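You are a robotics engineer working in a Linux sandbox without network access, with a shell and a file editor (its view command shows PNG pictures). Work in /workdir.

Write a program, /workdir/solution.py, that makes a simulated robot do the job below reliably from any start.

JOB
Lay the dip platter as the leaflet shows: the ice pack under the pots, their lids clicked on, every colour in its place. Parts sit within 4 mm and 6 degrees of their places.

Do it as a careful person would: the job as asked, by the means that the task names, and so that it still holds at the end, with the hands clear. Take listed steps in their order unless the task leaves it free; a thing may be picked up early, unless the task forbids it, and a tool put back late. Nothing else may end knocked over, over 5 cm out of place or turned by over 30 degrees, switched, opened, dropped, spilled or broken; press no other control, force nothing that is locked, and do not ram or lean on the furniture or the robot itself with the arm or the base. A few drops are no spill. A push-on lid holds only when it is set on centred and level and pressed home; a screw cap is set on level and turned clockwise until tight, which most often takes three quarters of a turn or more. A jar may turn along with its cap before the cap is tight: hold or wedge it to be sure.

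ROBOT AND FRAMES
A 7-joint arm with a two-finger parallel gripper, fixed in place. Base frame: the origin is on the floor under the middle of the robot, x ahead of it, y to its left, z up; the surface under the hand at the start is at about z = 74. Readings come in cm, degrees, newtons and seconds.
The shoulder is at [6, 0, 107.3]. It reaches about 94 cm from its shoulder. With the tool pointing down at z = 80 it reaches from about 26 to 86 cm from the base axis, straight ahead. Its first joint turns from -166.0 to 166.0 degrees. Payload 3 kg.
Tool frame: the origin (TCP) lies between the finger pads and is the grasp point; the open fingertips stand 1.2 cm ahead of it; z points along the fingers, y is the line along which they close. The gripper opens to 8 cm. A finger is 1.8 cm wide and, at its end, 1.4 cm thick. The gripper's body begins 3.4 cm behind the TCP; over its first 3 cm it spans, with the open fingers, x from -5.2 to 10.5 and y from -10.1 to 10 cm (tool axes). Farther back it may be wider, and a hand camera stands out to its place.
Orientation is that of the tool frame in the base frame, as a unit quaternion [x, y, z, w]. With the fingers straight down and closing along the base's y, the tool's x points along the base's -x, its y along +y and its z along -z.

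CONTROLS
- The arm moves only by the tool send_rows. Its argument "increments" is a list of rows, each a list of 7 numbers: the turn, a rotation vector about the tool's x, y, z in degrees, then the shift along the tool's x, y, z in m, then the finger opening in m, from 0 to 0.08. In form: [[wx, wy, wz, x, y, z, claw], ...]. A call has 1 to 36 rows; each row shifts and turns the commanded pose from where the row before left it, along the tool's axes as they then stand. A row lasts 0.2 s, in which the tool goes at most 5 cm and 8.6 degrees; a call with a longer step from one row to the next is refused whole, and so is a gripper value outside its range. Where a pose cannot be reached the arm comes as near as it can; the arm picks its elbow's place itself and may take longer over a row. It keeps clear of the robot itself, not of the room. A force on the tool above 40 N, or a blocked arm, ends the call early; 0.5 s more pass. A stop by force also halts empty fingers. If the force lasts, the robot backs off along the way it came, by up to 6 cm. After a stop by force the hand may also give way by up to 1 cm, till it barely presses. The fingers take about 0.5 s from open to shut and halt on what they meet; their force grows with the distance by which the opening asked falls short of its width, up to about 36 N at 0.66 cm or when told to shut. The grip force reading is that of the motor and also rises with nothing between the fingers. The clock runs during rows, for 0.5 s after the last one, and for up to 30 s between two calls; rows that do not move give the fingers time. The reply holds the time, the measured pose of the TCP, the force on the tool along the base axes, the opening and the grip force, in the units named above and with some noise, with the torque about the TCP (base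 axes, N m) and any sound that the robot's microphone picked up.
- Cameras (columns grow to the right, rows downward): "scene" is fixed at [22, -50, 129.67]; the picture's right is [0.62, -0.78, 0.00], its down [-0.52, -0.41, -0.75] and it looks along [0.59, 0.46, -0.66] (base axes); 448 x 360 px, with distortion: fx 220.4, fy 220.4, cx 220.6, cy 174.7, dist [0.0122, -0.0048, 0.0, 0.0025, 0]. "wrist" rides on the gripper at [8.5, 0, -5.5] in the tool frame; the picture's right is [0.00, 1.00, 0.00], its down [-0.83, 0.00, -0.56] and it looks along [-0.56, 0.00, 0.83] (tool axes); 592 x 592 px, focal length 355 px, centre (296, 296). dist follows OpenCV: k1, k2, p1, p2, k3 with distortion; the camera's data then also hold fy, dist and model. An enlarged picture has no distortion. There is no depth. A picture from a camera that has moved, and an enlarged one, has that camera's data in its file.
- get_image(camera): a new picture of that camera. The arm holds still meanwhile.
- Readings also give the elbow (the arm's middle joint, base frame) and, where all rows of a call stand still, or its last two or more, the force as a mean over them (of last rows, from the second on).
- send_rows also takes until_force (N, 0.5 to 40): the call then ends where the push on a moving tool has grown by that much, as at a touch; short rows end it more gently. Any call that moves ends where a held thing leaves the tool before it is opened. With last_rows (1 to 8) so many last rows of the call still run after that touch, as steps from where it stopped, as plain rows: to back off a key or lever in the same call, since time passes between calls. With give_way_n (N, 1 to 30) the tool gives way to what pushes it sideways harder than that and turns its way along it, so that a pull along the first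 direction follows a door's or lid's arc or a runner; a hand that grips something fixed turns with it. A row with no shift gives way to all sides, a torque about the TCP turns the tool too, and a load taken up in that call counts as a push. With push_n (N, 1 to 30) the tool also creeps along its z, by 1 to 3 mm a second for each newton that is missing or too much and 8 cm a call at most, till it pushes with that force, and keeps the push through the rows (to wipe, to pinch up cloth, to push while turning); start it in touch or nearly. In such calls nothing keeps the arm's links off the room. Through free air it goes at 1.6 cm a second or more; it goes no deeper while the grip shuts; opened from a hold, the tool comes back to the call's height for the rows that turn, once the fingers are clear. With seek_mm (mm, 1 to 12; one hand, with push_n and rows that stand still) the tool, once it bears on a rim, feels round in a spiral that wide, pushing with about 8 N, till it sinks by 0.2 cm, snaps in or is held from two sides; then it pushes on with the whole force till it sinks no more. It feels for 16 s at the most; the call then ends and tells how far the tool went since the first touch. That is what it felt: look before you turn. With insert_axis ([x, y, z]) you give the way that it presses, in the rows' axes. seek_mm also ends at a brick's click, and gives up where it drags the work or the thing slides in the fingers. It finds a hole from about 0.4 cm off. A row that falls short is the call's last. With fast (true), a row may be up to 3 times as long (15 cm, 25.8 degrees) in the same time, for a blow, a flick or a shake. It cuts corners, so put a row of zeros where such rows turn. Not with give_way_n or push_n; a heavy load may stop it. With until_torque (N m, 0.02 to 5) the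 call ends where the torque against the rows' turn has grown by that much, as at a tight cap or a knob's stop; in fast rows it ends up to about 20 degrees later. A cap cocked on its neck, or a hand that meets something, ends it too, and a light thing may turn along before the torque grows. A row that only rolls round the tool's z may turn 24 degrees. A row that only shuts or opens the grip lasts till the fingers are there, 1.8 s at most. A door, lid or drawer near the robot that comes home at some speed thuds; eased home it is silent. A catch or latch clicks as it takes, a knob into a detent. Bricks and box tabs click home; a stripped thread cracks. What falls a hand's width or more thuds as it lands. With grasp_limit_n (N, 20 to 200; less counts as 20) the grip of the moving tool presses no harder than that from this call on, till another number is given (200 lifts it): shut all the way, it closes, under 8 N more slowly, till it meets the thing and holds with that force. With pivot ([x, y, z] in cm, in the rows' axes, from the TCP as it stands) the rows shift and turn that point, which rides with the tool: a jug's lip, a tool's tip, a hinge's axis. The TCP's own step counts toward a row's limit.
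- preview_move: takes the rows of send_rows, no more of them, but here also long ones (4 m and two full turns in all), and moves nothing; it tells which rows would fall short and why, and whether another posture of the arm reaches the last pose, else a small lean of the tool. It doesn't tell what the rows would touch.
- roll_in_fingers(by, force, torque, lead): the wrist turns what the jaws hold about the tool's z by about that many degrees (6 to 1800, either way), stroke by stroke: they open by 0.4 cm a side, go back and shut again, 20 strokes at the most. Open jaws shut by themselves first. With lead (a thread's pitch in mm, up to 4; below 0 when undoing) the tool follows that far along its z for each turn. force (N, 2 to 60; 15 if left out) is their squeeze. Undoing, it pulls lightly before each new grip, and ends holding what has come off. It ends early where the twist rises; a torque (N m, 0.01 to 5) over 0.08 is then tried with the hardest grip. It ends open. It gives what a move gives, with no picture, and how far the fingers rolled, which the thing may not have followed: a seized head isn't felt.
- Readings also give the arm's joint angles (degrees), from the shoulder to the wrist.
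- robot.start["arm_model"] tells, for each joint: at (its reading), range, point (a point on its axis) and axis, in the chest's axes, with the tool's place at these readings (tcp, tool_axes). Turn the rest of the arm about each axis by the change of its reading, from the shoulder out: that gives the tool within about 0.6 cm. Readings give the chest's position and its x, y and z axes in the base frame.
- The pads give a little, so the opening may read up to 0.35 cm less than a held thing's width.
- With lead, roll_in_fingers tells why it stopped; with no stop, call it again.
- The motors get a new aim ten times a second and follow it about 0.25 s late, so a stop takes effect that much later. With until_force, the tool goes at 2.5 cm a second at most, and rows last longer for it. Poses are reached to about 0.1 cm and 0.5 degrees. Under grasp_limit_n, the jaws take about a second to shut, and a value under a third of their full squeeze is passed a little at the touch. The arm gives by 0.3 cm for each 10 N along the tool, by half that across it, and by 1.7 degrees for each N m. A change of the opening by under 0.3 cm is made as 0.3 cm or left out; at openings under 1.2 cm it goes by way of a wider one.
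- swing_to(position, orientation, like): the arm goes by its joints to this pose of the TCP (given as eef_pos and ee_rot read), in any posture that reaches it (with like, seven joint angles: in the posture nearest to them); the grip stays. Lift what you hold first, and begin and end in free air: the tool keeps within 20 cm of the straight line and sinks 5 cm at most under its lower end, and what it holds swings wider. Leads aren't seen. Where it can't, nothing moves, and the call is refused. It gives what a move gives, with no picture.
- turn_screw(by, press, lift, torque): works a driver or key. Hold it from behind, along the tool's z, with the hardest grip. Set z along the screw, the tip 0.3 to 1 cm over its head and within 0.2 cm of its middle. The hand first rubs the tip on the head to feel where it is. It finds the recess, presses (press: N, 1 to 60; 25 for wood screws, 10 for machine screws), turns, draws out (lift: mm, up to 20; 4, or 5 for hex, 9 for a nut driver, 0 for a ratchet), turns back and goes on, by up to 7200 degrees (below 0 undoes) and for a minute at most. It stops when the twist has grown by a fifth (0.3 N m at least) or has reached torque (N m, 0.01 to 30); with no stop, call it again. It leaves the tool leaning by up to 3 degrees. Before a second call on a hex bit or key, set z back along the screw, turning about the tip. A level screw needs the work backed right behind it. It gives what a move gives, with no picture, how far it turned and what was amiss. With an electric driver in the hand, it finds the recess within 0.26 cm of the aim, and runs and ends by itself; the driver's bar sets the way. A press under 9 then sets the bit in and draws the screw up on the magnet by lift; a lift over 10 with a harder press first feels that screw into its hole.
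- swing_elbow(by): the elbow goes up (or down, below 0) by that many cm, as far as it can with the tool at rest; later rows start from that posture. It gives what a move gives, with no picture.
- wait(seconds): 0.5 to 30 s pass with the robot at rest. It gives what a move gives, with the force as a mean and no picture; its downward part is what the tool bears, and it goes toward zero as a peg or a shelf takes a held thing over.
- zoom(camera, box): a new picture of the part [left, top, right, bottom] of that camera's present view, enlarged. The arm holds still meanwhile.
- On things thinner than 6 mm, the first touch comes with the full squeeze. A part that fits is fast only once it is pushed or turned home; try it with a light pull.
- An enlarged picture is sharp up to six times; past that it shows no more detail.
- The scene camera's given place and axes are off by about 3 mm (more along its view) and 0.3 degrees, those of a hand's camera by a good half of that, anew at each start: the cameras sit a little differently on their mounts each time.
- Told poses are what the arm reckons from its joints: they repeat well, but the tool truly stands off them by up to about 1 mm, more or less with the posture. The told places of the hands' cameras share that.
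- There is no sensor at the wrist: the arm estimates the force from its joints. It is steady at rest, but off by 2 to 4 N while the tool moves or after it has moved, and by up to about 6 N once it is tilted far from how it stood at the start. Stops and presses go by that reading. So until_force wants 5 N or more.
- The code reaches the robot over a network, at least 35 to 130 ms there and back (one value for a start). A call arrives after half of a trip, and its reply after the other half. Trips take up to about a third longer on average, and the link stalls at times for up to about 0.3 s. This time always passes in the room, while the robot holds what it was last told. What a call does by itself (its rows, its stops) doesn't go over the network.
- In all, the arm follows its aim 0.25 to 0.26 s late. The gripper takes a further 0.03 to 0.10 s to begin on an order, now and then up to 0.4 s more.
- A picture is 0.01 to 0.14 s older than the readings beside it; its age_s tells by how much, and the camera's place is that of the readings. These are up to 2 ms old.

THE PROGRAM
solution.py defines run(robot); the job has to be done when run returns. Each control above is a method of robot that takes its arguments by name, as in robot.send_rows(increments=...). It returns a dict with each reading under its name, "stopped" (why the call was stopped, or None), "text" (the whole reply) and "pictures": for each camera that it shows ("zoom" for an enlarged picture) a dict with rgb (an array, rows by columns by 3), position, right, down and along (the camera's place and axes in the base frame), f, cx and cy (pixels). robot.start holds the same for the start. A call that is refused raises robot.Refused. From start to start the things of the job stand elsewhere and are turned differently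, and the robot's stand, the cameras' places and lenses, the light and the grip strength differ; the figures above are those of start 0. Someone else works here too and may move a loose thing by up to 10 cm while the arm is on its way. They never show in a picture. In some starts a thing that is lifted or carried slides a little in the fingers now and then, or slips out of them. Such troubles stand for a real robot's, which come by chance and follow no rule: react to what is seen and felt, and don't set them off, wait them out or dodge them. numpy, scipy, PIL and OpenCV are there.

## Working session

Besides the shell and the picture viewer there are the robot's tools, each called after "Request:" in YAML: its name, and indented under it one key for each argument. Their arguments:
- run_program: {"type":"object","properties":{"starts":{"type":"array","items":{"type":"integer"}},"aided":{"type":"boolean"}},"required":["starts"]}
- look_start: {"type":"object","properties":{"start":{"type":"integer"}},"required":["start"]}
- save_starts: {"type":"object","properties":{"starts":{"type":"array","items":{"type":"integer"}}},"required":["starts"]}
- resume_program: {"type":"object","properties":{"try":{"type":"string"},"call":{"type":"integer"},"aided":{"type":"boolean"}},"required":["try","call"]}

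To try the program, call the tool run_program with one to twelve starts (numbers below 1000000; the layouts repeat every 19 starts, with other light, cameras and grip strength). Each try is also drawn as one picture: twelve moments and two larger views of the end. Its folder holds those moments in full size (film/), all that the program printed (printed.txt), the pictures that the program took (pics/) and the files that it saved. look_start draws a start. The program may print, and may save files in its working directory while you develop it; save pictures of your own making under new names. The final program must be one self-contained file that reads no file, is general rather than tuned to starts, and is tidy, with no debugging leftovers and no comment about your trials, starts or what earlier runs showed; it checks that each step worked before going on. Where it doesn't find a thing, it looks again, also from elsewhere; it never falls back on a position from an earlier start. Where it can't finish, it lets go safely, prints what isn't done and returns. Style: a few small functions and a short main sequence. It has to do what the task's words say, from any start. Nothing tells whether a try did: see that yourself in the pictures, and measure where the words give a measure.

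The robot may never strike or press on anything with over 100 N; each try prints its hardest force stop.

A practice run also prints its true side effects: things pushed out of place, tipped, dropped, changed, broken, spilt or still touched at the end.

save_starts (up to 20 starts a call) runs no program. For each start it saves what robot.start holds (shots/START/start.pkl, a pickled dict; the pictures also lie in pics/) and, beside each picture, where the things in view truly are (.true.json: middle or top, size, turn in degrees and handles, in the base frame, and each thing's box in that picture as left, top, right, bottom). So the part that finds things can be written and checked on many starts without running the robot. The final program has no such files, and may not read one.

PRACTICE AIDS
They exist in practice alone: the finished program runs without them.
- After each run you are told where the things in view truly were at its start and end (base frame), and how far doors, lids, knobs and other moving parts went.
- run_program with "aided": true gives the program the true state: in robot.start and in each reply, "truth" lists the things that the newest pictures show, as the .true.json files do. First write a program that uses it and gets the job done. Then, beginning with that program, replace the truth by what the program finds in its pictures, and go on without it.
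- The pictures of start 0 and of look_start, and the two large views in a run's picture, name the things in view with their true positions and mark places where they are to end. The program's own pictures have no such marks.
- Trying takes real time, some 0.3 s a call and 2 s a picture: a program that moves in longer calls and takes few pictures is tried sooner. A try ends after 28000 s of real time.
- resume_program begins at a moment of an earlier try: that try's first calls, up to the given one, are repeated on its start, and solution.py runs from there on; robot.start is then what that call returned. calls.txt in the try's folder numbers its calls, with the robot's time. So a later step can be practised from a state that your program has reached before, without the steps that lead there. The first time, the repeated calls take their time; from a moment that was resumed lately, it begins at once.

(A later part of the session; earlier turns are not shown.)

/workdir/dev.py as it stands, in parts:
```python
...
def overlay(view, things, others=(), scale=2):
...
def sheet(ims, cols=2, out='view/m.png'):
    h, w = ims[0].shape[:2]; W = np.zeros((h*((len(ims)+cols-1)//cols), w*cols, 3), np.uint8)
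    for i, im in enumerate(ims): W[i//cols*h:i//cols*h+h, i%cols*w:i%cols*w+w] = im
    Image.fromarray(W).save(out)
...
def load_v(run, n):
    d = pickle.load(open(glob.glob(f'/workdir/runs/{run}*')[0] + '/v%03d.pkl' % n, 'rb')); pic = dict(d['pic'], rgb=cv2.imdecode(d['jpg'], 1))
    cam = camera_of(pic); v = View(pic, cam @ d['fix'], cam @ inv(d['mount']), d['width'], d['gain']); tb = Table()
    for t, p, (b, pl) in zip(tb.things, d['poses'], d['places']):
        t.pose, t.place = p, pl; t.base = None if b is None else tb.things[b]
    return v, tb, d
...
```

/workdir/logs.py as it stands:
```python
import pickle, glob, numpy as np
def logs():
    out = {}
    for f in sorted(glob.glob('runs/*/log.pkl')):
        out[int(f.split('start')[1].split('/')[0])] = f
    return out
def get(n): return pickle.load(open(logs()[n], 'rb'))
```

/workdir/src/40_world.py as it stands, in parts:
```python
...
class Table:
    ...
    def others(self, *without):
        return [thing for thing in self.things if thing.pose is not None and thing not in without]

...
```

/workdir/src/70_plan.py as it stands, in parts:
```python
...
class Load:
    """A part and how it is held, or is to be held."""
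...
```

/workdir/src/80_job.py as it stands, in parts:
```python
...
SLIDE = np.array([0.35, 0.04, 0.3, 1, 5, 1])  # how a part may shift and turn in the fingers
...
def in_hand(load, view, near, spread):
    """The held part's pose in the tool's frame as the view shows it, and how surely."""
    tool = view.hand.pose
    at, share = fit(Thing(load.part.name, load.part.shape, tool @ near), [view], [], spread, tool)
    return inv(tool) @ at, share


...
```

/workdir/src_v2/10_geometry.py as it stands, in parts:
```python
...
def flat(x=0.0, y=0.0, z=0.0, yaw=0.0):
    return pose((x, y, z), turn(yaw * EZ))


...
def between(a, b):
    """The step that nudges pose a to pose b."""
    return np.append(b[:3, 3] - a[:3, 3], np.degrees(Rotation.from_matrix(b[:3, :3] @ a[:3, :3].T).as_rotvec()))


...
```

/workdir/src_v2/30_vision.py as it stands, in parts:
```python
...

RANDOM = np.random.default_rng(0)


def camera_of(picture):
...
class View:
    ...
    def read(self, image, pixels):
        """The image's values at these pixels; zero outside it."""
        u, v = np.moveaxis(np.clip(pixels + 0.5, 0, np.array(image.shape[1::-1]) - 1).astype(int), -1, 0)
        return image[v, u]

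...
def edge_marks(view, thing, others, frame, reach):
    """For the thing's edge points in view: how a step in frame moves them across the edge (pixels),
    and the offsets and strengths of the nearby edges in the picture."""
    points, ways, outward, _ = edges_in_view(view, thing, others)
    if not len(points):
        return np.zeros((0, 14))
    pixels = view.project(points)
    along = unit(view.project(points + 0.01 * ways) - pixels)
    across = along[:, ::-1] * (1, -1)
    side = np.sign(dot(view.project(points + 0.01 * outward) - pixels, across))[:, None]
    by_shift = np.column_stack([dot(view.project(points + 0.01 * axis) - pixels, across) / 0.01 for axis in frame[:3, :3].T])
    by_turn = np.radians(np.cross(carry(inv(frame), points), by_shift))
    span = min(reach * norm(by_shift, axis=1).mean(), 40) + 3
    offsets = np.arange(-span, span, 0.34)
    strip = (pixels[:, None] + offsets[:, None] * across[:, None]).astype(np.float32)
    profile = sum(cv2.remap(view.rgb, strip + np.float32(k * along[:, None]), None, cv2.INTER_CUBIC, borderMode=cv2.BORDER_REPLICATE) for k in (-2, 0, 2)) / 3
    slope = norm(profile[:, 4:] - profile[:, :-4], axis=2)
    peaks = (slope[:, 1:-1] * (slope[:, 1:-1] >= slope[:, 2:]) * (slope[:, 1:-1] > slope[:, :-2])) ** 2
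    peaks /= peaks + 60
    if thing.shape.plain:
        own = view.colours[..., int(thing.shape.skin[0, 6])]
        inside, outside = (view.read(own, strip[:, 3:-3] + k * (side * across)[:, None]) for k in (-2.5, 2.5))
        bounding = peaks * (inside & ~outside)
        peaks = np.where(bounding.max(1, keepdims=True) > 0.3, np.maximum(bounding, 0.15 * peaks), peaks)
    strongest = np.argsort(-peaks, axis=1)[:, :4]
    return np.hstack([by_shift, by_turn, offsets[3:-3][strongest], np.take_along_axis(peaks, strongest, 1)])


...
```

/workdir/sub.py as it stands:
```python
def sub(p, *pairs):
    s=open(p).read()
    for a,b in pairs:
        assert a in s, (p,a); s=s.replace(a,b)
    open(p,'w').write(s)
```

```bash
cd /workdir && grep -v "search" runs/020_start48/log.txt | cut -c1-170 | grep -n "ice pack\|!!\|send_rows\|lower" | sed -n 1,45p
```

```text
3:  8 c31 t78 plan ice pack  pick [135.   0.   0.] put [135.   0.   0.] open 6.0
4:  9 c35 t86 confirm ice pack True [0.86, 0.87, 0.8, 0.8] [-1.3  30.44  0.81] ERR [ 0.   -0.23 -0.08] yaw 0.0 tilt 0/0 
5:  9 c35 t86 plan ice pack  pick [135.  -0.  -0.] put [135.   0.   0.] open 6.0
7:  9 c39 t92   lower (3.0, 0.4) left 0.02 F [-0.8  0.2  0. ]
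8: 10 c44 t98     send_rows stopped in row 3: the held thing left the tool; th None F [0.6, 0.3, -1.7] w 2.86 [-1.33 30.36  8.2 ]
9: 10 c44 t98   !! put_down it slipped out of the fingers
11: 12 c54 t117 confirm ice pack True [0.42, 0.43] [-2.15 29.81  5.72] (true far [28.8 72.8 75.7]) 
12: 12 c54 t117 confirm ice pack True [0.45, 0.46] [-2.09 29.19  5.64] (true far [28.8 72.8 75.7]) 
22: 13 c58 t123 plan ice pack  pick [137.   4.   0.] put [135.   0.   0.] open 6.5
23: 14 c62 t132 confirm ice pack False [0.34] [-2.09 29.19  5.64] (true far [28.8 72.8 75.7]) 
24: 14 c62 t132   !! hover_over it is not where it was
26: 16 c72 t150 confirm ice pack True [0.48, 0.5] [-2.14 28.84  5.47] (true far [28.8 72.8 75.7]) 
27: 16 c72 t150 confirm ice pack True [0.49, 0.5] [-2.11 28.82  5.43] (true far [28.8 72.8 75.7]) 
37: 17 c76 t156 plan ice pack  pick [137.   5.  -0.] put [135.  -0.   0.] open 6.5
38: 18 c80 t165 confirm ice pack False [0.32] [-2.11 28.82  5.43] (true far [28.8 72.8 75.7]) 
39: 18 c80 t165   !! hover_over it is not where it was
41: 20 c90 t184 confirm ice pack True [0.47, 0.47] [-2.1  28.73  5.38] (true far [28.8 72.8 75.7]) 
42: 20 c90 t184 confirm ice pack True [0.47, 0.48] [-2.1  28.73  5.39] (true far [28.8 72.8 75.7]) 
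52: 21 c94 t190 plan ice pack  pick [137.   6.  -1.] put [135.  -0.  -0.] open 6.5
53: 22 c98 t198 confirm ice pack False [0.33] [-2.1  28.73  5.39] (true far [28.8 72.8 75.7]) 
54: 22 c98 t198   !! hover_over it is not where it was
56: 24 c108 t217 confirm ice pack True [0.46, 0.46] [-2.11 28.69  5.4 ] (true far [28.8 72.8 75.7]) 
57: 24 c108 t217 confirm ice pack True [0.46, 0.47] [-2.11 28.7   5.4 ] (true far [28.8 72.8 75.7]) 
67: 25 c112 t224 plan ice pack  pick [137.   6.  -1.] put [135.  -0.   0.] open 6.5
68: 26 c116 t232 confirm ice pack False [0.27] [-2.11 28.7   5.4 ] (true far [28.8 72.8 75.7]) 
69: 26 c116 t232   !! hover_over it is not where it was
71: 28 c126 t251 confirm ice pack True [0.48, 0.48] [-2.12 28.69  5.39] (true far [28.8 72.8 75.7]) 
72: 28 c126 t251 confirm ice pack True [0.48, 0.48] [-2.11 28.69  5.38] (true far [28.8 72.8 75.7]) 
82: 29 c130 t258 plan ice pack  pick [137.   6.  -1.] put [135.  -0.   0.] open 6.5
83: 30 c134 t266 confirm ice pack False [0.32] [-2.11 28.69  5.38] (true far [28.8 72.8 75.7]) 
84: 30 c134 t266   !! hover_over it is not where it was
86: 32 c144 t284 confirm ice pack True [0.47, 0.47] [-2.08 28.68  5.36] (true far [28.8 72.8 75.7]) 
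87: 32 c144 t284 confirm ice pack True [0.46, 0.47] [-2.07 28.68  5.36] (true far [28.8 72.8 75.7]) 
97: 33 c148 t291 plan ice pack  pick [137.   6.  -1.] put [135.  -0.   0.] open 6.5
98: 34 c152 t299 confirm ice pack False [0.29] [-2.07 28.68  5.36] (true far [28.8 72.8 75.7]) 
99: 34 c152 t299   !! hover_over it is not where it was
101: 36 c162 t318 confirm ice pack True [0.48, 0.49] [-2.12 28.71  5.43] (true far [28.8 72.8 75.7]) 
102: 36 c162 t318 confirm ice pack True [0.48, 0.49] [-2.11 28.72  5.43] (true far [28.8 72.8 75.7]) 
112: 37 c166 t324 plan ice pack  pick [137.   6.  -2.] put [135.  -0.   0.] open 6.5
113: 38 c170 t332 confirm ice pack False [0.31] [-2.11 28.72  5.43] (true far [28.8 72.8 75.7]) 
114: 38 c170 t332   !! hover_over it is not where it was
116: 40 c180 t351 confirm ice pack True [0.49, 0.49] [-1.78 28.54  4.89] (true far [28.8 72.8 75.7]) 
117: 40 c180 t351 confirm ice pack True [0.54, 0.54] [-1.7  28.46  4.73] (true far [28.8 72.8 75.7]) 
127: 41 c184 t358 plan ice pack  pick [139.  10.   2.] put [135.  -0.   0.] open 6.5
128: 42 c188 t366 confirm ice pack True [0.55, 0.54] [-0.49 27.83  4.53] (true far [28.8 72.8 75.7]) 
```

```bash
cd /workdir && grep -v "search" runs/020_start39/log.txt | cut -c1-175 | grep -n "" | sed -n '/plan lid/,$p' | grep -v "exact\|plan " | sed -n 1,150p | cut -d: -f2-
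```

```text
 30 c162 t278 confirm lid True [0.83, 0.82, 0.74] [ -0.53 -28.07   0.8 ]  
 30 c164 t284   lower (3.0, 0.4) left -0.02 F [ 2.3  1.  -1. ]
 32 c172 t295   inhand [0.83, 0.8, 0.85, 0.85, 0.79, 0.79]  w 5.46 
 32 c172 t295   base True q 0.79 vis 0.58 [ 5.   -8.89  2.67] ERR [-0.1   0.08 -0.1 ] yaw -10.3 tilt 0/0
 32 c176 t300   lower (1.1, 0.2) left -0.02 F [-0.4  1.5  1.1]
 32 c180 t305   lower (np.float64(0.32794166433463656), 0.2) left 0.06 F [-0.9  1.5  0.5]
 32 c180 t305   go_in True dz -0.04
 33 c184 t309 confirm lid True [0.77, 0.78, 0.75] [ 5.08 -8.98  7.13]  off 0.12 0.0
 33 c184 t309   base True q 0.75 vis 0.00 [ 5.   -8.89  2.67] ERR [-0.1   0.18 -0.1 ] yaw -10.3 tilt 0/0
 33 c184 t309 CHECK lid off 0.12 0.0
 33 c184 t309 press_on
 33 c190 t320     send_rows stopped in row 7: the force on the tool changed by None F [-0.1, 0.6, 0.9] w 0.94 [ 5.16 -8.97  9.78]
 33 c190 t320   lower (1.6, 0.2) left 0.90 F [-0.1  0.6  0.9]
 33 c194 t324     send_rows None snap F [-4.2, 0.3, 17.0] w 0.94 [ 5.2  -8.98  9.67]
 34 c200 t335 confirm lid True [0.84, 0.84, 0.75] [ -0.45 -35.54   0.8 ]  
 34 c202 t341   lower (3.0, 0.4) left 0.01 F [ 0.4  0.1 -0.3]
 36 c210 t350   inhand [0.77, 0.72, 0.77, 0.77, 0.71, 0.71]  w 5.48 
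 36 c210 t350   base True q 0.78 vis 0.66 [ 4.94 -0.12  2.71] ERR [-0.07  0.05 -0.07] yaw -43.3 tilt 0/0
 36 c214 t356   lower (1.1, 0.2) left 0.10 F [ 0.4 -0.4  0. ]
 36 c218 t360   lower (np.float64(0.3559865018048697), 0.2) left 0.06 F [-0.2  0.7  2.3]
 36 c218 t360   go_in True dz -0.04
 37 c222 t365 confirm lid True [0.78, 0.76, 0.74] [ 4.86 -0.16  7.16]  off 0.08 0.0
 37 c222 t365   base True q 0.74 vis 0.00 [ 4.94 -0.12  2.71] ERR [-0.07  0.15 -0.07] yaw -43.3 tilt 0/0
 37 c222 t365 CHECK lid off 0.08 0.0
 37 c222 t365 press_on
 37 c227 t374     send_rows stopped in row 7: the force on the tool changed by None F [0.5, 0.0, 0.1] w 0.96 [ 5.03 -0.19  9.77]
 37 c227 t374   lower (1.6, 0.2) left 0.88 F [0.5 0.  0.1]
 37 c231 t378     send_rows None snap F [-2.3, -1.2, 14.6] w 0.96 [ 5.04 -0.19  9.63]
 38 c237 t388 confirm lid True [0.84, 0.84, 0.7] [ -0.6  -20.58   0.94]  
 38 c241 t397   lower (3.0, 0.4) left 0.04 F [ 0.   0.3 -0.7]
 40 c249 t406   inhand [0.82, 0.7, 0.79, 0.82, 0.7, 0.68]  w 5.48 
 40 c249 t406   base True q 0.75 vis 0.57 [5.04 8.8  2.68] ERR [-0.08  0.07 -0.09] yaw 0.7 tilt 0/0
 40 c253 t412   lower (1.1, 0.2) left 0.05 F [ 1.4  2.1 -1.1]
 40 c257 t416   lower (np.float64(0.31709982938476455), 0.2) left 0.20 F [-0.2  1.4  2. ]
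 40 c257 t416   go_in True dz 0.10
 41 c261 t421 confirm lid False [0.35] [5.04 8.8  7.13]  off 0.00 0.0
 41 c261 t421 confirm lid False [0.35] [5.04 8.8  7.13]  off 0.00 0.0
 41 c261 t421   !! check it is not where it was put
 41 c261 t421 recover
 43 c271 t435 confirm lid True [0.53, 0.53, 0.55] [5.21 8.72 7.14]  off 0.19 0.0
 43 c271 t435 confirm platter True [0.6, 0.61, 0.58] [ 0.03 -0.09  0.01] ERR [-0.08  0.07 -0.17] yaw 0.1 tilt 0/0 
 43 c271 t435 confirm leaflet True [0.71, 0.7] [14.68 -2.    0.32]  
 43 c271 t435 confirm pot holder True [0.79, 0.79, 0.78] [ 5.13 -0.08  4.01] ERR [-0.08  0.09 -0.17] yaw -0.1 tilt 0/0 off 0.11 0.3
 43 c271 t435 confirm lid True [0.72, 0.73, 0.71] [ 5.13 -8.87  7.05]  off 0.08 0.0
 43 c271 t435 confirm lid True [0.63, 0.63, 0.62] [ 4.92 -0.1   7.09]  off 0.19 0.0
 43 c271 t435 confirm lid True [0.54, 0.53, 0.55] [5.23 8.73 7.07]  off 0.06 0.0
 43 c271 t435 confirm divider True [0.75, 0.76, 0.74, 0.74, 0.74] [-7.7  23.94  0.8 ] ERR [-0.24  0.1  -0.18] yaw 0.0 tilt 0/0 
 44 c275 t442 confirm platter True [0.83, 0.83, 0.83] [ 0.02 -0.04  0.01] ERR [-0.09  0.13 -0.17] yaw 0.2 tilt 0/0 
 44 c275 t442 confirm pot holder True [0.88, 0.88, 0.86] [ 5.18 -0.06  4.01] ERR [-0.03  0.11 -0.17] yaw -0.1 tilt 0/0 off 0.16 0.3
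 44 c275 t442 confirm lid True [0.65, 0.65, 0.68] [ 5.1  -8.9   7.05]  off 0.13 0.0
 44 c275 t442 confirm lid True [0.74, 0.73, 0.72] [ 4.9  -0.13  7.08]  off 0.25 0.0
 44 c275 t442 confirm lid True [0.71, 0.7, 0.71] [5.23 8.74 7.06]  off 0.04 0.0
 44 c275 t442 confirm radish bundle True [0.71, 0.71, 0.71, 0.72] [ -9.29 -19.68   0.81] ERR [ 0.03 -0.03 -0.25] yaw 0.3 tilt 0/0 
 45 c279 t449 confirm lid True [0.72, 0.71, 0.67] [5.26 8.72 7.06]  off 0.08 0.0
 45 c281 t456   lower (3.0, 0.4) left 0.09 F [ 1.1 -0.1 -0.3]
 47 c289 t463   inhand [0.8, 0.73, 0.78, 0.8, 0.72, 0.73]  w 5.48 
 47 c289 t463   base True q 0.73 vis 0.56 [5.23 8.76 2.61] ERR [-0.09  0.03 -0.16] yaw 1.9 tilt 0/0
 47 c293 t469   lower (1.1, 0.2) left -0.03 F [-0.2 -0.2 -1. ]
 47 c297 t473   lower (np.float64(0.3822287235383953), 0.2) left 0.12 F [ 0.5 -0.8  1. ]
 47 c297 t473   go_in True dz 0.02
 48 c301 t478 confirm lid True [0.38, 0.39, 0.33] [5.24 8.74 7.07]  off 0.03 0.0
 48 c301 t478   base True q 0.66 vis 0.00 [5.23 8.76 2.61] ERR [-0.09  0.03 -0.16] yaw 2.9 tilt 0/0
 48 c301 t478 CHECK lid off 0.03 0.0
 48 c301 t478 press_on
 48 c307 t489     send_rows stopped in row 7: the force on the tool changed by None F [0.4, 0.8, 1.2] w 0.96 [5.37 8.78 9.78]
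 48 c307 t489   lower (1.6, 0.2) left 1.00 F [0.4 0.8 1.2]
 48 c311 t492     send_rows None snap F [-3.8, 0.2, 16.8] w 0.96 [5.46 8.76 9.65]
 49 c316 t502 confirm spoon True [0.75, 0.75, 0.7, 0.66] [  0.54 -41.94   0.8 ] ERR [-0.02  0.23 -0.18] yaw 0.1 tilt 0/0 
 49 c320 t508   lower (3.0, 0.4) left 0.08 F [0.2 1.7 0.6]
 51 c328 t519   inhand [0.65, 0.77, 0.61, 0.67, 0.77, 0.74]  w 0.7 ERR [-0.01  0.29 -0.15] yaw -0.1 tilt 0/0
 51 c328 t519   base True q 0.89 vis 0.40 [ 5.2  -0.23  4.03] ERR [-0.01 -0.06 -0.14] yaw 0.1 tilt 0/0
 51 c332 t528     send_rows stopped in row 20: the force on the tool changed b None F [-0.4, -0.5, 0.3] w 0.7 [ 5.24  4.24 12.26]
 51 c332 t528   lower (4.999999999999999,) left 0.06 F [-0.4 -0.5  0.3]
 51 c332 t528   go_in True dz -0.01
 52 c336 t532 confirm spoon True [0.7, 0.71, 0.64] [5.19 4.13 2.63] ERR [-0.12  0.1  -0.14] yaw 0.7 tilt 0/0 off 0.04 0.0
 52 c336 t532   base True q 0.88 vis 0.38 [ 5.22 -0.35  4.06] ERR [ 0.01 -0.08 -0.11] yaw 0.1 tilt 0/0
 52 c336 t532 CHECK spoon off 0.09 0.0
 53 c340 t539 confirm spoon True [0.74, 0.74, 0.69, 0.65] [  8.03 -41.92   0.8 ] ERR [-0.02  0.26 -0.17] yaw 0.1 tilt 0/0 
 53 c344 t546   lower (3.0, 0.4) left 0.05 F [-0.1 -0.1 -0.1]
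 55 c352 t556   inhand [0.6, 0.78, 0.62, 0.59, 0.78, 0.72]  w 0.7 ERR [-0.03  0.17 -0.11] yaw 0.3 tilt 0/0
 55 c352 t556   base True q 0.83 vis 0.25 [ 5.2  -0.34  4.1 ] ERR [-0.01 -0.07 -0.07] yaw 0.2 tilt 0/0
 55 c354 t562   lower (4.999999999999999,) left 0.01 F [-1.2  1.9  2.3]
 55 c354 t562   go_in True dz -0.07
 56 c358 t566 confirm spoon True [0.69, 0.68, 0.6] [ 5.13 -4.8   2.7 ] ERR [-0.07 -0.03 -0.07] yaw 1.0 tilt 0/1 off 0.10 0.0
 56 c358 t566   base True q 0.81 vis 0.23 [ 5.21 -0.3   4.12] ERR [ 0.   -0.03 -0.06] yaw 0.2 tilt 0/0
 56 c358 t566 CHECK spoon off 0.14 0.0
 57 c364 t580 confirm divider True [0.85, 0.85, 0.84, 0.84, 0.83] [-7.64 36.92  0.8 ] ERR [-0.19  0.08 -0.18] yaw 0.1 tilt 0/0 
 57 c368 t586   lower (3.0, 0.4) left 0.03 F [ 1.5  0.  -1.1]
 59 c376 t596   inhand [0.73, 0.74, 0.62, 0.72, 0.74, 0.62]  w 0.32 ERR [-0.09  0.08 -0.25] yaw 0.4 tilt 0/0
 59 c376 t596   base True q 0.78 vis 0.35 [ 0.02 -0.05  0.03] ERR [-0.08  0.11 -0.15] yaw 0.2 tilt 0/0
 59 c380 t603     send_rows stopped in row 10: the force on the tool changed b None F [0.5, -0.7, 0.8] w 0.32 [-4.56 -8.    3.35]
 59 c380 t603   lower (2.4,) left 0.10 F [ 0.5 -0.7  0.8]
 59 c380 t603   go_in True dz -0.04
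 60 c384 t607 confirm divider True [0.83, 0.84, 0.82, 0.84] [-4.57 -8.03  0.83] ERR [-0.07  0.03 -0.15] yaw 0.4 tilt 0/0 off 0.05 0.2
 60 c384 t607   base True q 0.78 vis 0.37 [ 0.02 -0.05  0.05] ERR [-0.08  0.11 -0.12] yaw 0.2 tilt 0/0
 60 c384 t607 CHECK divider off 0.06 0.2
 61 c388 t614 confirm divider True [0.86, 0.85, 0.83, 0.85, 0.82] [-11.7  36.9   0.8] ERR [-0.15  0.05 -0.18] yaw 0.2 tilt 0/0 
 61 c392 t621   lower (3.0, 0.4) left 0.05 F [ 0.9  0.  -1.1]
 63 c400 t631   inhand [0.73, 0.75, 0.58, 0.73, 0.74, 0.65]  w 0.32 ERR [-0.06  0.09 -0.24] yaw 0.5 tilt 0/0
 63 c400 t631   base True q 0.78 vis 0.45 [ 0.03 -0.04  0.03] ERR [-0.08  0.13 -0.14] yaw 0.2 tilt 0/0
 63 c402 t635   lower (2.4,) left 0.03 F [-0.7 -0.1  2.1]
 63 c402 t635   go_in True dz -0.05
 64 c406 t640 confirm divider True [0.71, 0.71, 0.7, 0.71] [-4.54 -2.7   0.83] ERR [-0.04  0.06 -0.14] yaw 0.5 tilt 0/0 off 0.03 0.3
 64 c406 t640   base True q 0.77 vis 0.48 [ 0.01 -0.04  0.03] ERR [-0.1   0.13 -0.14] yaw 0.2 tilt 0/0
 64 c406 t640 CHECK divider off 0.05 0.3
 65 c410 t647 confirm divider True [0.79, 0.79, 0.81, 0.83, 0.8] [-7.73 23.95  0.8 ] ERR [-0.17  0.11 -0.17] yaw 0.2 tilt 0/0 
 65 c414 t653   lower (3.0, 0.4) left -0.01 F [-0.8  0.9 -0.5]
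 67 c422 t664   inhand [0.67, 0.69, 0.49, 0.67, 0.68, 0.45] SLID [ 0.58  0.    0.14  0.01  5.22 -0.16] w 0.32 ERR [-0.47  0.03 -0.32] yaw 0.6 tilt 5/1
 67 c422 t664   base True q 0.75 vis 0.44 [ 0.03 -0.06  0.01] ERR [-0.08  0.11 -0.17] yaw 0.1 tilt 0/0
 67 c425 t667     send_rows stopped in row 2: the force on the tool passed its None F [-4.7, -0.4, 5.0] w 0.32 [-4.28  2.6   6.22]
 67 c426 t668     send_rows stopped in row 3: the force on the tool changed by None F [-2.5, 0.3, 2.5] w 0.32 [-4.28  2.6   6.22]
 67 c426 t668   lower (2.4,) left 2.40 F [-2.5  0.3  2.5]
 67 c427 t679     send_rows stopped in row 2: it sank and bears again, or is h None F [-0.2, -0.3, -0.3] w 0.32 [-4.82  2.83  4.16]
 67 c427 t679   FEEL sank 2.06 clock: 678.9 eef_pos: [63.17, 8.49, 77.98] ee_rot: [-0.027, 0.999, -0.008, 0.018] wrist_force: [-0.2, -0.3, -0.3] mean force: [-1.99, -0.43, 6.3
 68 c429 t680   inhand [0.73, 0.65, 0.45, 0.73, 0.64, 0.42] SLID [ 0.21  0.01  0.2  -0.01 -1.47 -0.12] w 0.32 ERR [-0.87  0.02 -0.66] yaw 0.4 tilt 2/11
 68 c429 t680   go_in True dz 0.61
 69 c433 t684 confirm divider True [0.7, 0.65, 0.61, 0.6] [-4.95  2.76  0.8 ] ERR [-0.36  0.02 -0.98] yaw 0.0 tilt 0/11 off 0.42 2.9
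 69 c433 t684   base True q 0.76 vis 0.49 [ 0.06 -0.03  0.02] ERR [-0.05  0.14 -0.16] yaw 0.1 tilt 0/0
 69 c433 t684 CHECK divider off 0.44 2.9
 70 c437 t692 confirm divider True [0.85, 0.82, 0.81, 0.82, 0.81] [-11.79  23.92   0.8 ] ERR [-0.22  0.07 -0.18] yaw 0.2 tilt 0/0 
 70 c441 t698   lower (3.0, 0.4) left 0.02 F [0.5 0.9 1.4]
 72 c449 t709   inhand [0.78, 0.67, 0.61, 0.76, 0.68, 0.76]  w 0.32 ERR [-0.07  0.05 -0.14] yaw 0.5 tilt 0/0
 72 c449 t709   base True q 0.74 vis 0.30 [ 0.07 -0.05  0.03] ERR [-0.04  0.11 -0.15] yaw 0.2 tilt 0/0
 72 c453 t715     send_rows stopped in row 10: the force on the tool changed b None F [-0.1, -0.5, -0.9] w 0.32 [-4.6   7.89  3.35]
 72 c453 t715   lower (2.4,) left 0.12 F [-0.1 -0.5 -0.9]
 72 c453 t715   go_in True dz -0.02
 73 c457 t720 confirm divider True [0.78, 0.78, 0.84, 0.78] [-4.56  7.9   0.8 ] ERR [-0.08  0.06 -0.18] yaw 0.4 tilt 0/0 off 0.05 0.2
 73 c457 t720   base True q 0.75 vis 0.32 [ 0.09 -0.04 -0.01] ERR [-0.01  0.13 -0.19] yaw 0.2 tilt 0/0
 73 c457 t720 CHECK divider off 0.05 0.2
 74 c461 t727 confirm corn bundle True [0.63, 0.64, 0.62, 0.51] [-19.83 -29.37  -0.  ]  
 74 c465 t734   lower (3.0, 0.4) left 0.02 F [-0.4  1.  -0.3]
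 76 c473 t743   inhand [0.44, 0.51, 0.47, 0.47, 0.52, 0.45]  w 3.36 
 76 c473 t743   base True q 0.75 vis 0.23 [ 0.04 -0.05  0.05] ERR [-0.07  0.12 -0.13] yaw 0.1 tilt 0/0
 76 c476 t748   lower (np.float64(1.6),) left 0.10 F [0.1 1.  0.6]
 76 c476 t748   go_in True dz 0.13
 77 c480 t753 confirm corn bundle True [0.59, 0.6, 0.63, 0.61] [ -4.62 -10.54   0.8 ]  off 0.11 1.0
 77 c480 t753   base True q 0.76 vis 0.38 [ 0.06 -0.05  0.02] ERR [-0.05  0.11 -0.16] yaw 0.1 tilt 0/0
 77 c480 t753 CHECK corn bundle off 0.11 1.0
 78 c484 t757 confirm radish bundle True [0.6, 0.62, 0.63, 0.63] [ -9.33 -19.54   0.82] ERR [-0.02  0.11 -0.23] yaw 0.2 tilt 0/0 
 78 c488 t764   lower (3.0, 0.4) left 0.06 F [0.4 1.  0.7]
 80 c496 t772   inhand [0.54, 0.48, 0.5, 0.53, 0.48, 0.5]  w 3.36 ERR [-0.08  0.05 -0.2 ] yaw 0.5 tilt 0/0
 80 c496 t772   base True q 0.78 vis 0.31 [ 0.06 -0.07  0.02] ERR [-0.05  0.1  -0.16] yaw 0.2 tilt 0/0
 80 c500 t778   lower (np.float64(1.6),) left 0.05 F [-0.4  0.3 -1.2]
 80 c500 t778   go_in True dz 0.05
 81 c504 t782 confirm radish bundle True [0.66, 0.65, 0.64, 0.65] [-4.53 -5.44  0.82] ERR [ 0.07  0.02 -0.23] yaw 0.4 tilt 0/0 off 0.08 0.3
 81 c504 t782   base True q 0.73 vis 0.41 [ 0.06 -0.08  0.02] ERR [-0.05  0.09 -0.15] yaw 0.1 tilt 0/0
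 81 c504 t782 CHECK radish bundle off 0.07 0.3
 82 c508 t789 confirm pepper bundle False [0.06] [ -7.36 -30.49   0.8 ] (true far [ 62.2 -31.2  76.6]) 
 82 c508 t789   !! hover_over it is not where it was
 82 c508 t789 recover
```

```bash
cd /workdir && grep "confirm divider" runs/020_start39/log.txt | sed -n 10,16p | cut -c1-170; cat > t_x.py <<'EOF'
from dev import *
ims=[]
for n,name in [(41,'lid'),(69,'divider'),(85,'divider')]:
    v,tb,d=load_v('020_start39',n)
    ims.append(cv2.resize(overlay(v,[t for t in tb.others() if t.name==name],tb.others()),(660,660),interpolation=cv2.INTER_AREA))
sheet(ims,3)
EOF
OMP_NUM_THREADS=1 python3 t_x.py
```

```text
 85 c522 t812 confirm divider True [0.77, 0.77, 0.77, 0.77] [-4.6  -8.06  0.8 ] ERR [-0.1   0.   -0.17] yaw 0.1 tilt 0/0 off 0.09 0.1
 85 c522 t812 confirm divider True [0.83, 0.82, 0.82, 0.83] [-4.63 -2.72  0.8 ] ERR [-0.13  0.04 -0.17] yaw 0.1 tilt 0/0 off 0.06 0.1
 85 c522 t812 confirm divider True [0.67, 0.7, 0.7, 0.7] [-4.84  2.85  0.8 ] ERR [-0.25  0.11 -0.97] yaw 1.3 tilt 0/11 off 0.37 4.1
 85 c522 t812 confirm divider True [0.75, 0.76, 0.74, 0.75] [-4.65  7.9   0.8 ] ERR [-0.17  0.06 -0.17] yaw 0.4 tilt 0/0 off 0.07 0.3
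 96 c584 t895 confirm divider True [0.77, 0.77, 0.76, 0.76] [-4.52 -8.08  0.8 ] ERR [-0.02 -0.02 -0.18] yaw 0.0 tilt 0/0 off 0.09 0.2
 96 c584 t895 confirm divider True [0.81, 0.81, 0.75, 0.76] [-4.7  -2.68  0.8 ] ERR [-0.21  0.08 -0.17] yaw 0.2 tilt 0/0 off 0.16 0.0
 96 c584 t895 confirm divider True [0.49, 0.64, 0.39, 0.42] [-5.08  2.56  1.25] ERR [-0.53 -0.16 -0.53] yaw -3.9 tilt 2/11 off 0.72 2.1
```

View /workdir/view/m.png

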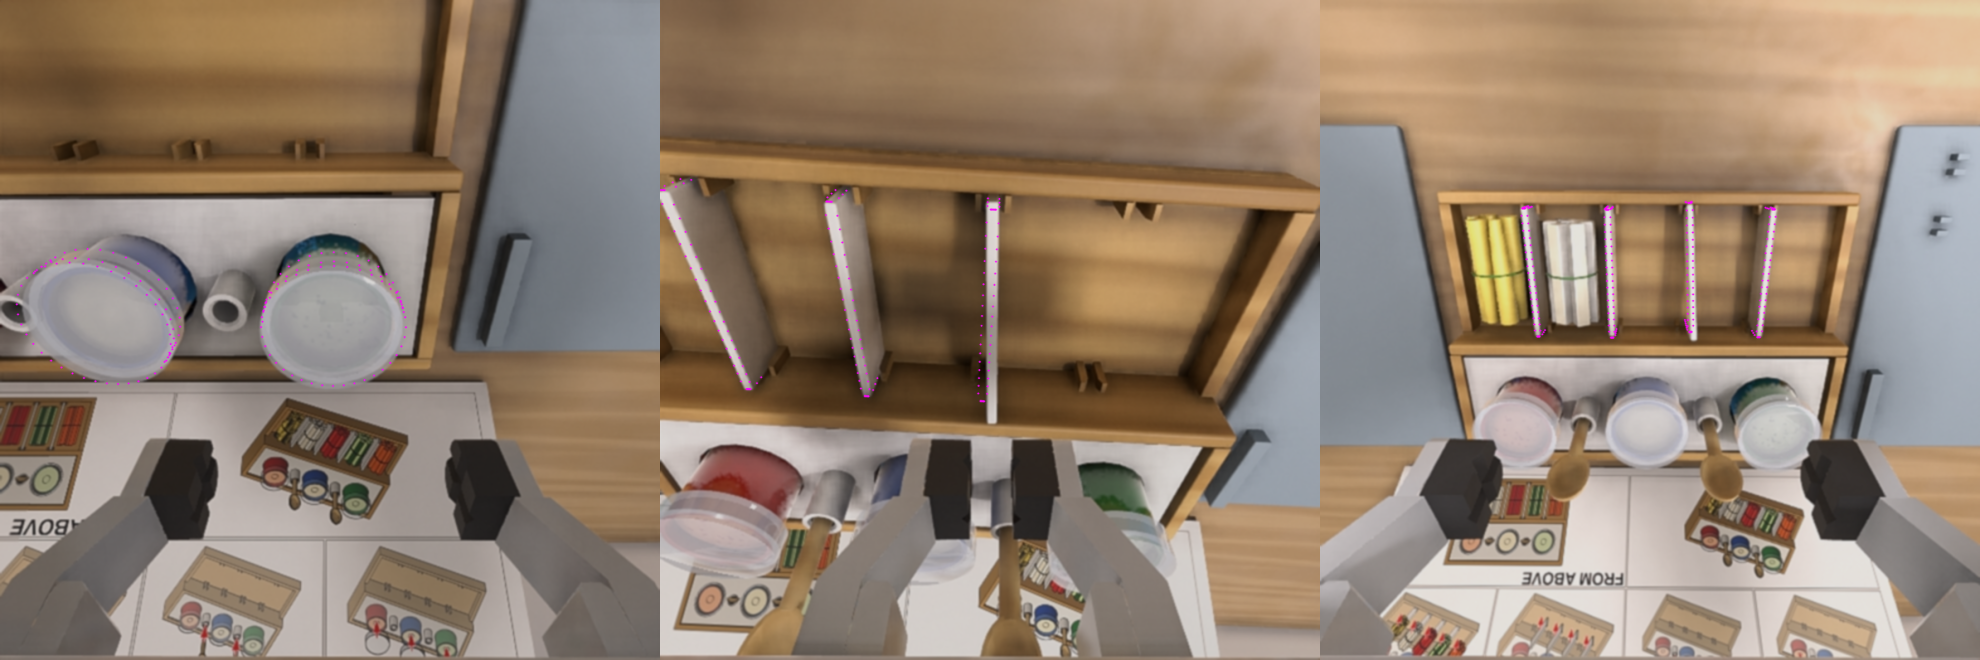

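```bash
cd /workdir && cat > ed.py <<'EOF'
exec(open('sub.py').read())
sub('src/30_vision.py',
 ('''    return np.hstack([by_shift, by_turn, offsets[3:-3][strongest], np.take_along_axis(peaks, strongest, 1)])
''','''    blur = np.maximum(MODEL_ERROR * norm(by_shift, axis=1, keepdims=True), 1)
    return np.hstack([np.hstack([by_shift, by_turn, offsets[3:-3][strongest]]) / blur, np.take_along_axis(peaks, strongest, 1)])
'''),
 ('''RANDOM = np.random.default_rng(0)
''','''RANDOM = np.random.default_rng(0)
MODEL_ERROR = 0.05      # how true the models' edges are, in cm
'''))
EOF
python3 ed.py; cat > t_x.py <<'EOF'
exec(open('dev.py').read())
def slide(part, at, va, vb):
    load=Load(part,at,1,1,flat())
    poses=[in_hand(load,v,at,SLIDE)[0] for v in (va,vb)]
    sh=np.array([[in_hand(load,v,p,SLIDE/100)[1] for p in poses] for v in (va,vb)])
    return between(*poses), sh, min(sh[0,0]-sh[0,1],sh[1,1]-sh[1,0])
cases=[]
for run in ['016_start0','017_start39','017_start40','020_start39','020_start40','020_start46']:
    prev=None; N=min(100,len(glob.glob(f'runs/{run}/v*.pkl')))
    for n in range(9,N+1):
        d=pickle.load(open(f'runs/{run}/v%03d.pkl'%n,'rb'))
        if d['load'] and not prev and d['load'][0]>=11:
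            vb,tb,d=load_v(run,n); va,_,_=load_v(run,n-1); k,at=d['load'][:2]; cases.append((run,n,tb.things[k],at,va,vb))
        prev=d['load']
va,tb,d=load_v('018_start48',2)
for MODEL_ERROR in 0.0,0.04,0.06:
    print('---',MODEL_ERROR)
    for run,n,part,at,a,b in cases:
        s,sh,g=slide(part,at,a,b)
        if g>0.07: print(run,n,part.name,s,sh.ravel(),'%.2f'%g)
    print('real', *slide(tb.things[d['load'][0]],d['load'][1],va,load_v('018_start48',3)[0])[::2])
    v1,t1,d1=load_v('020_start39',67); print('real div', *slide(t1.things[d1['load'][0]],d1['load'][1],v1,load_v('020_start39',68)[0])[::2])
EOF
OMP_NUM_THREADS=1 python3 t_x.py
```

```text
--- 0.0
016_start0 64 divider [-0.02 -0.   -0.46 -0.   -3.53 -0.03] [0.71 0.59 0.51 0.68] 0.12
017_start39 51 divider [-0.07  0.01 -0.05 -0.02 -2.12 -0.09] [0.79 0.65 0.62 0.74] 0.12
017_start39 55 divider [-0.02 -0.   -0.21  0.18 -2.97 -0.05] [0.79 0.63 0.64 0.78] 0.14
017_start40 55 divider [ 0.16  0.01 -0.27 -0.3   0.78 -0.05] [0.69 0.61 0.55 0.71] 0.08
020_start39 59 divider [ 0.15  0.01 -0.37 -0.07 -0.86 -0.1 ] [0.73 0.59 0.62 0.71] 0.09
020_start39 63 divider [ 0.07 -0.   -0.14  0.13  0.05 -0.05] [0.73 0.58 0.65 0.75] 0.09
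020_start39 67 divider [ 0.58  0.    0.17  0.01  5.21 -0.16] [0.67 0.49 0.45 0.68] 0.18
020_start40 44 spoon [ 0.42  0.27  0.1  -1.77  2.56 -0.16] [0.73 0.09 0.15 0.7 ] 0.55
020_start40 68 divider [ 0.01 -0.   -0.21  0.28 -2.33 -0.06] [0.72 0.59 0.59 0.75] 0.13
020_start46 57 divider [-0.09 -0.   -0.35  0.09 -3.09 -0.02] [0.62 0.54 0.59 0.69] 0.08
020_start46 61 divider [ 0.26 -0.01  0.07  0.27 -0.47 -0.15] [0.6  0.36 0.37 0.71] 0.24
020_start46 77 radish bundle [ 0.09 -0.    0.22  0.01 -1.44 -0.02] [0.5  0.22 0.15 0.47] 0.28
real [ 0.02  0.01  0.   -0.33  2.4   0.06] 0.4583687292342852
real div [-0.24 -0.01 -0.01  0.27 -6.99 -0.09] 0.1477664803233028
--- 0.04
016_start0 72 divider [ 0.11 -0.01 -0.19  0.08  0.41  0.05] [0.77 0.68 0.66 0.76] 0.09
017_start39 55 divider [ 0.11  0.   -0.35  0.08 -1.48 -0.01] [0.8  0.67 0.7  0.79] 0.10
017_start40 55 divider [ 0.12  0.   -0.22 -0.15  0.74 -0.04] [0.75 0.65 0.61 0.72] 0.10
017_start40 59 divider [ 0.07  0.01 -0.6  -0.11 -3.84 -0.09] [0.68 0.61 0.57 0.72] 0.07
020_start39 67 divider [ 0.68  0.01  0.25 -0.03  8.24 -0.22] [0.74 0.5  0.59 0.71] 0.12
020_start40 44 spoon [ 0.45  0.27  0.09 -1.79  2.83 -0.22] [0.74 0.1  0.19 0.71] 0.53
020_start40 56 divider [ 0.04  0.   -0.19 -0.05 -0.9  -0.02] [0.78 0.71 0.67 0.75] 0.08
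020_start40 68 divider [-0.01 -0.   -0.19  0.17 -2.37 -0.03] [0.76 0.65 0.64 0.76] 0.11
020_start46 61 divider [ 0.25  0.01  0.08  0.03 -0.55 -0.31] [0.67 0.45 0.43 0.75] 0.23
020_start46 77 radish bundle [ 0.06  0.    0.27  0.01 -0.54  0.05] [0.55 0.28 0.2  0.54] 0.27
real [ 0.04  0.   -0.01 -0.17  2.5   0.04] 0.38005641041089805
real div [-0.18 -0.   -0.26  0.12 -8.12 -0.04] 0.17721341840310428
--- 0.06
017_start40 55 divider [ 0.   -0.   -0.13 -0.02  0.02 -0.05] [0.74 0.66 0.57 0.73] 0.08
020_start39 67 divider [ 0.65 -0.   -0.03  0.02  5.77 -0.07] [0.74 0.57 0.63 0.71] 0.08
020_start40 44 spoon [ 0.39  0.28  0.07 -1.83  2.28 -0.19] [0.76 0.15 0.21 0.74] 0.53
020_start46 61 divider [ 0.28  0.01  0.05 -0.04 -0.1  -0.38] [0.7  0.48 0.45 0.77] 0.22
020_start46 77 radish bundle [ 0.06 -0.    0.27  0.02 -0.62 -0.01] [0.59 0.31 0.17 0.6 ] 0.28
real [ 0.03 -0.   -0.01 -0.02  2.24  0.01] 0.3021821899802544
real div [-0.27  0.01  0.1   0.05 -6.43 -0.16] 0.1317630530286803
```

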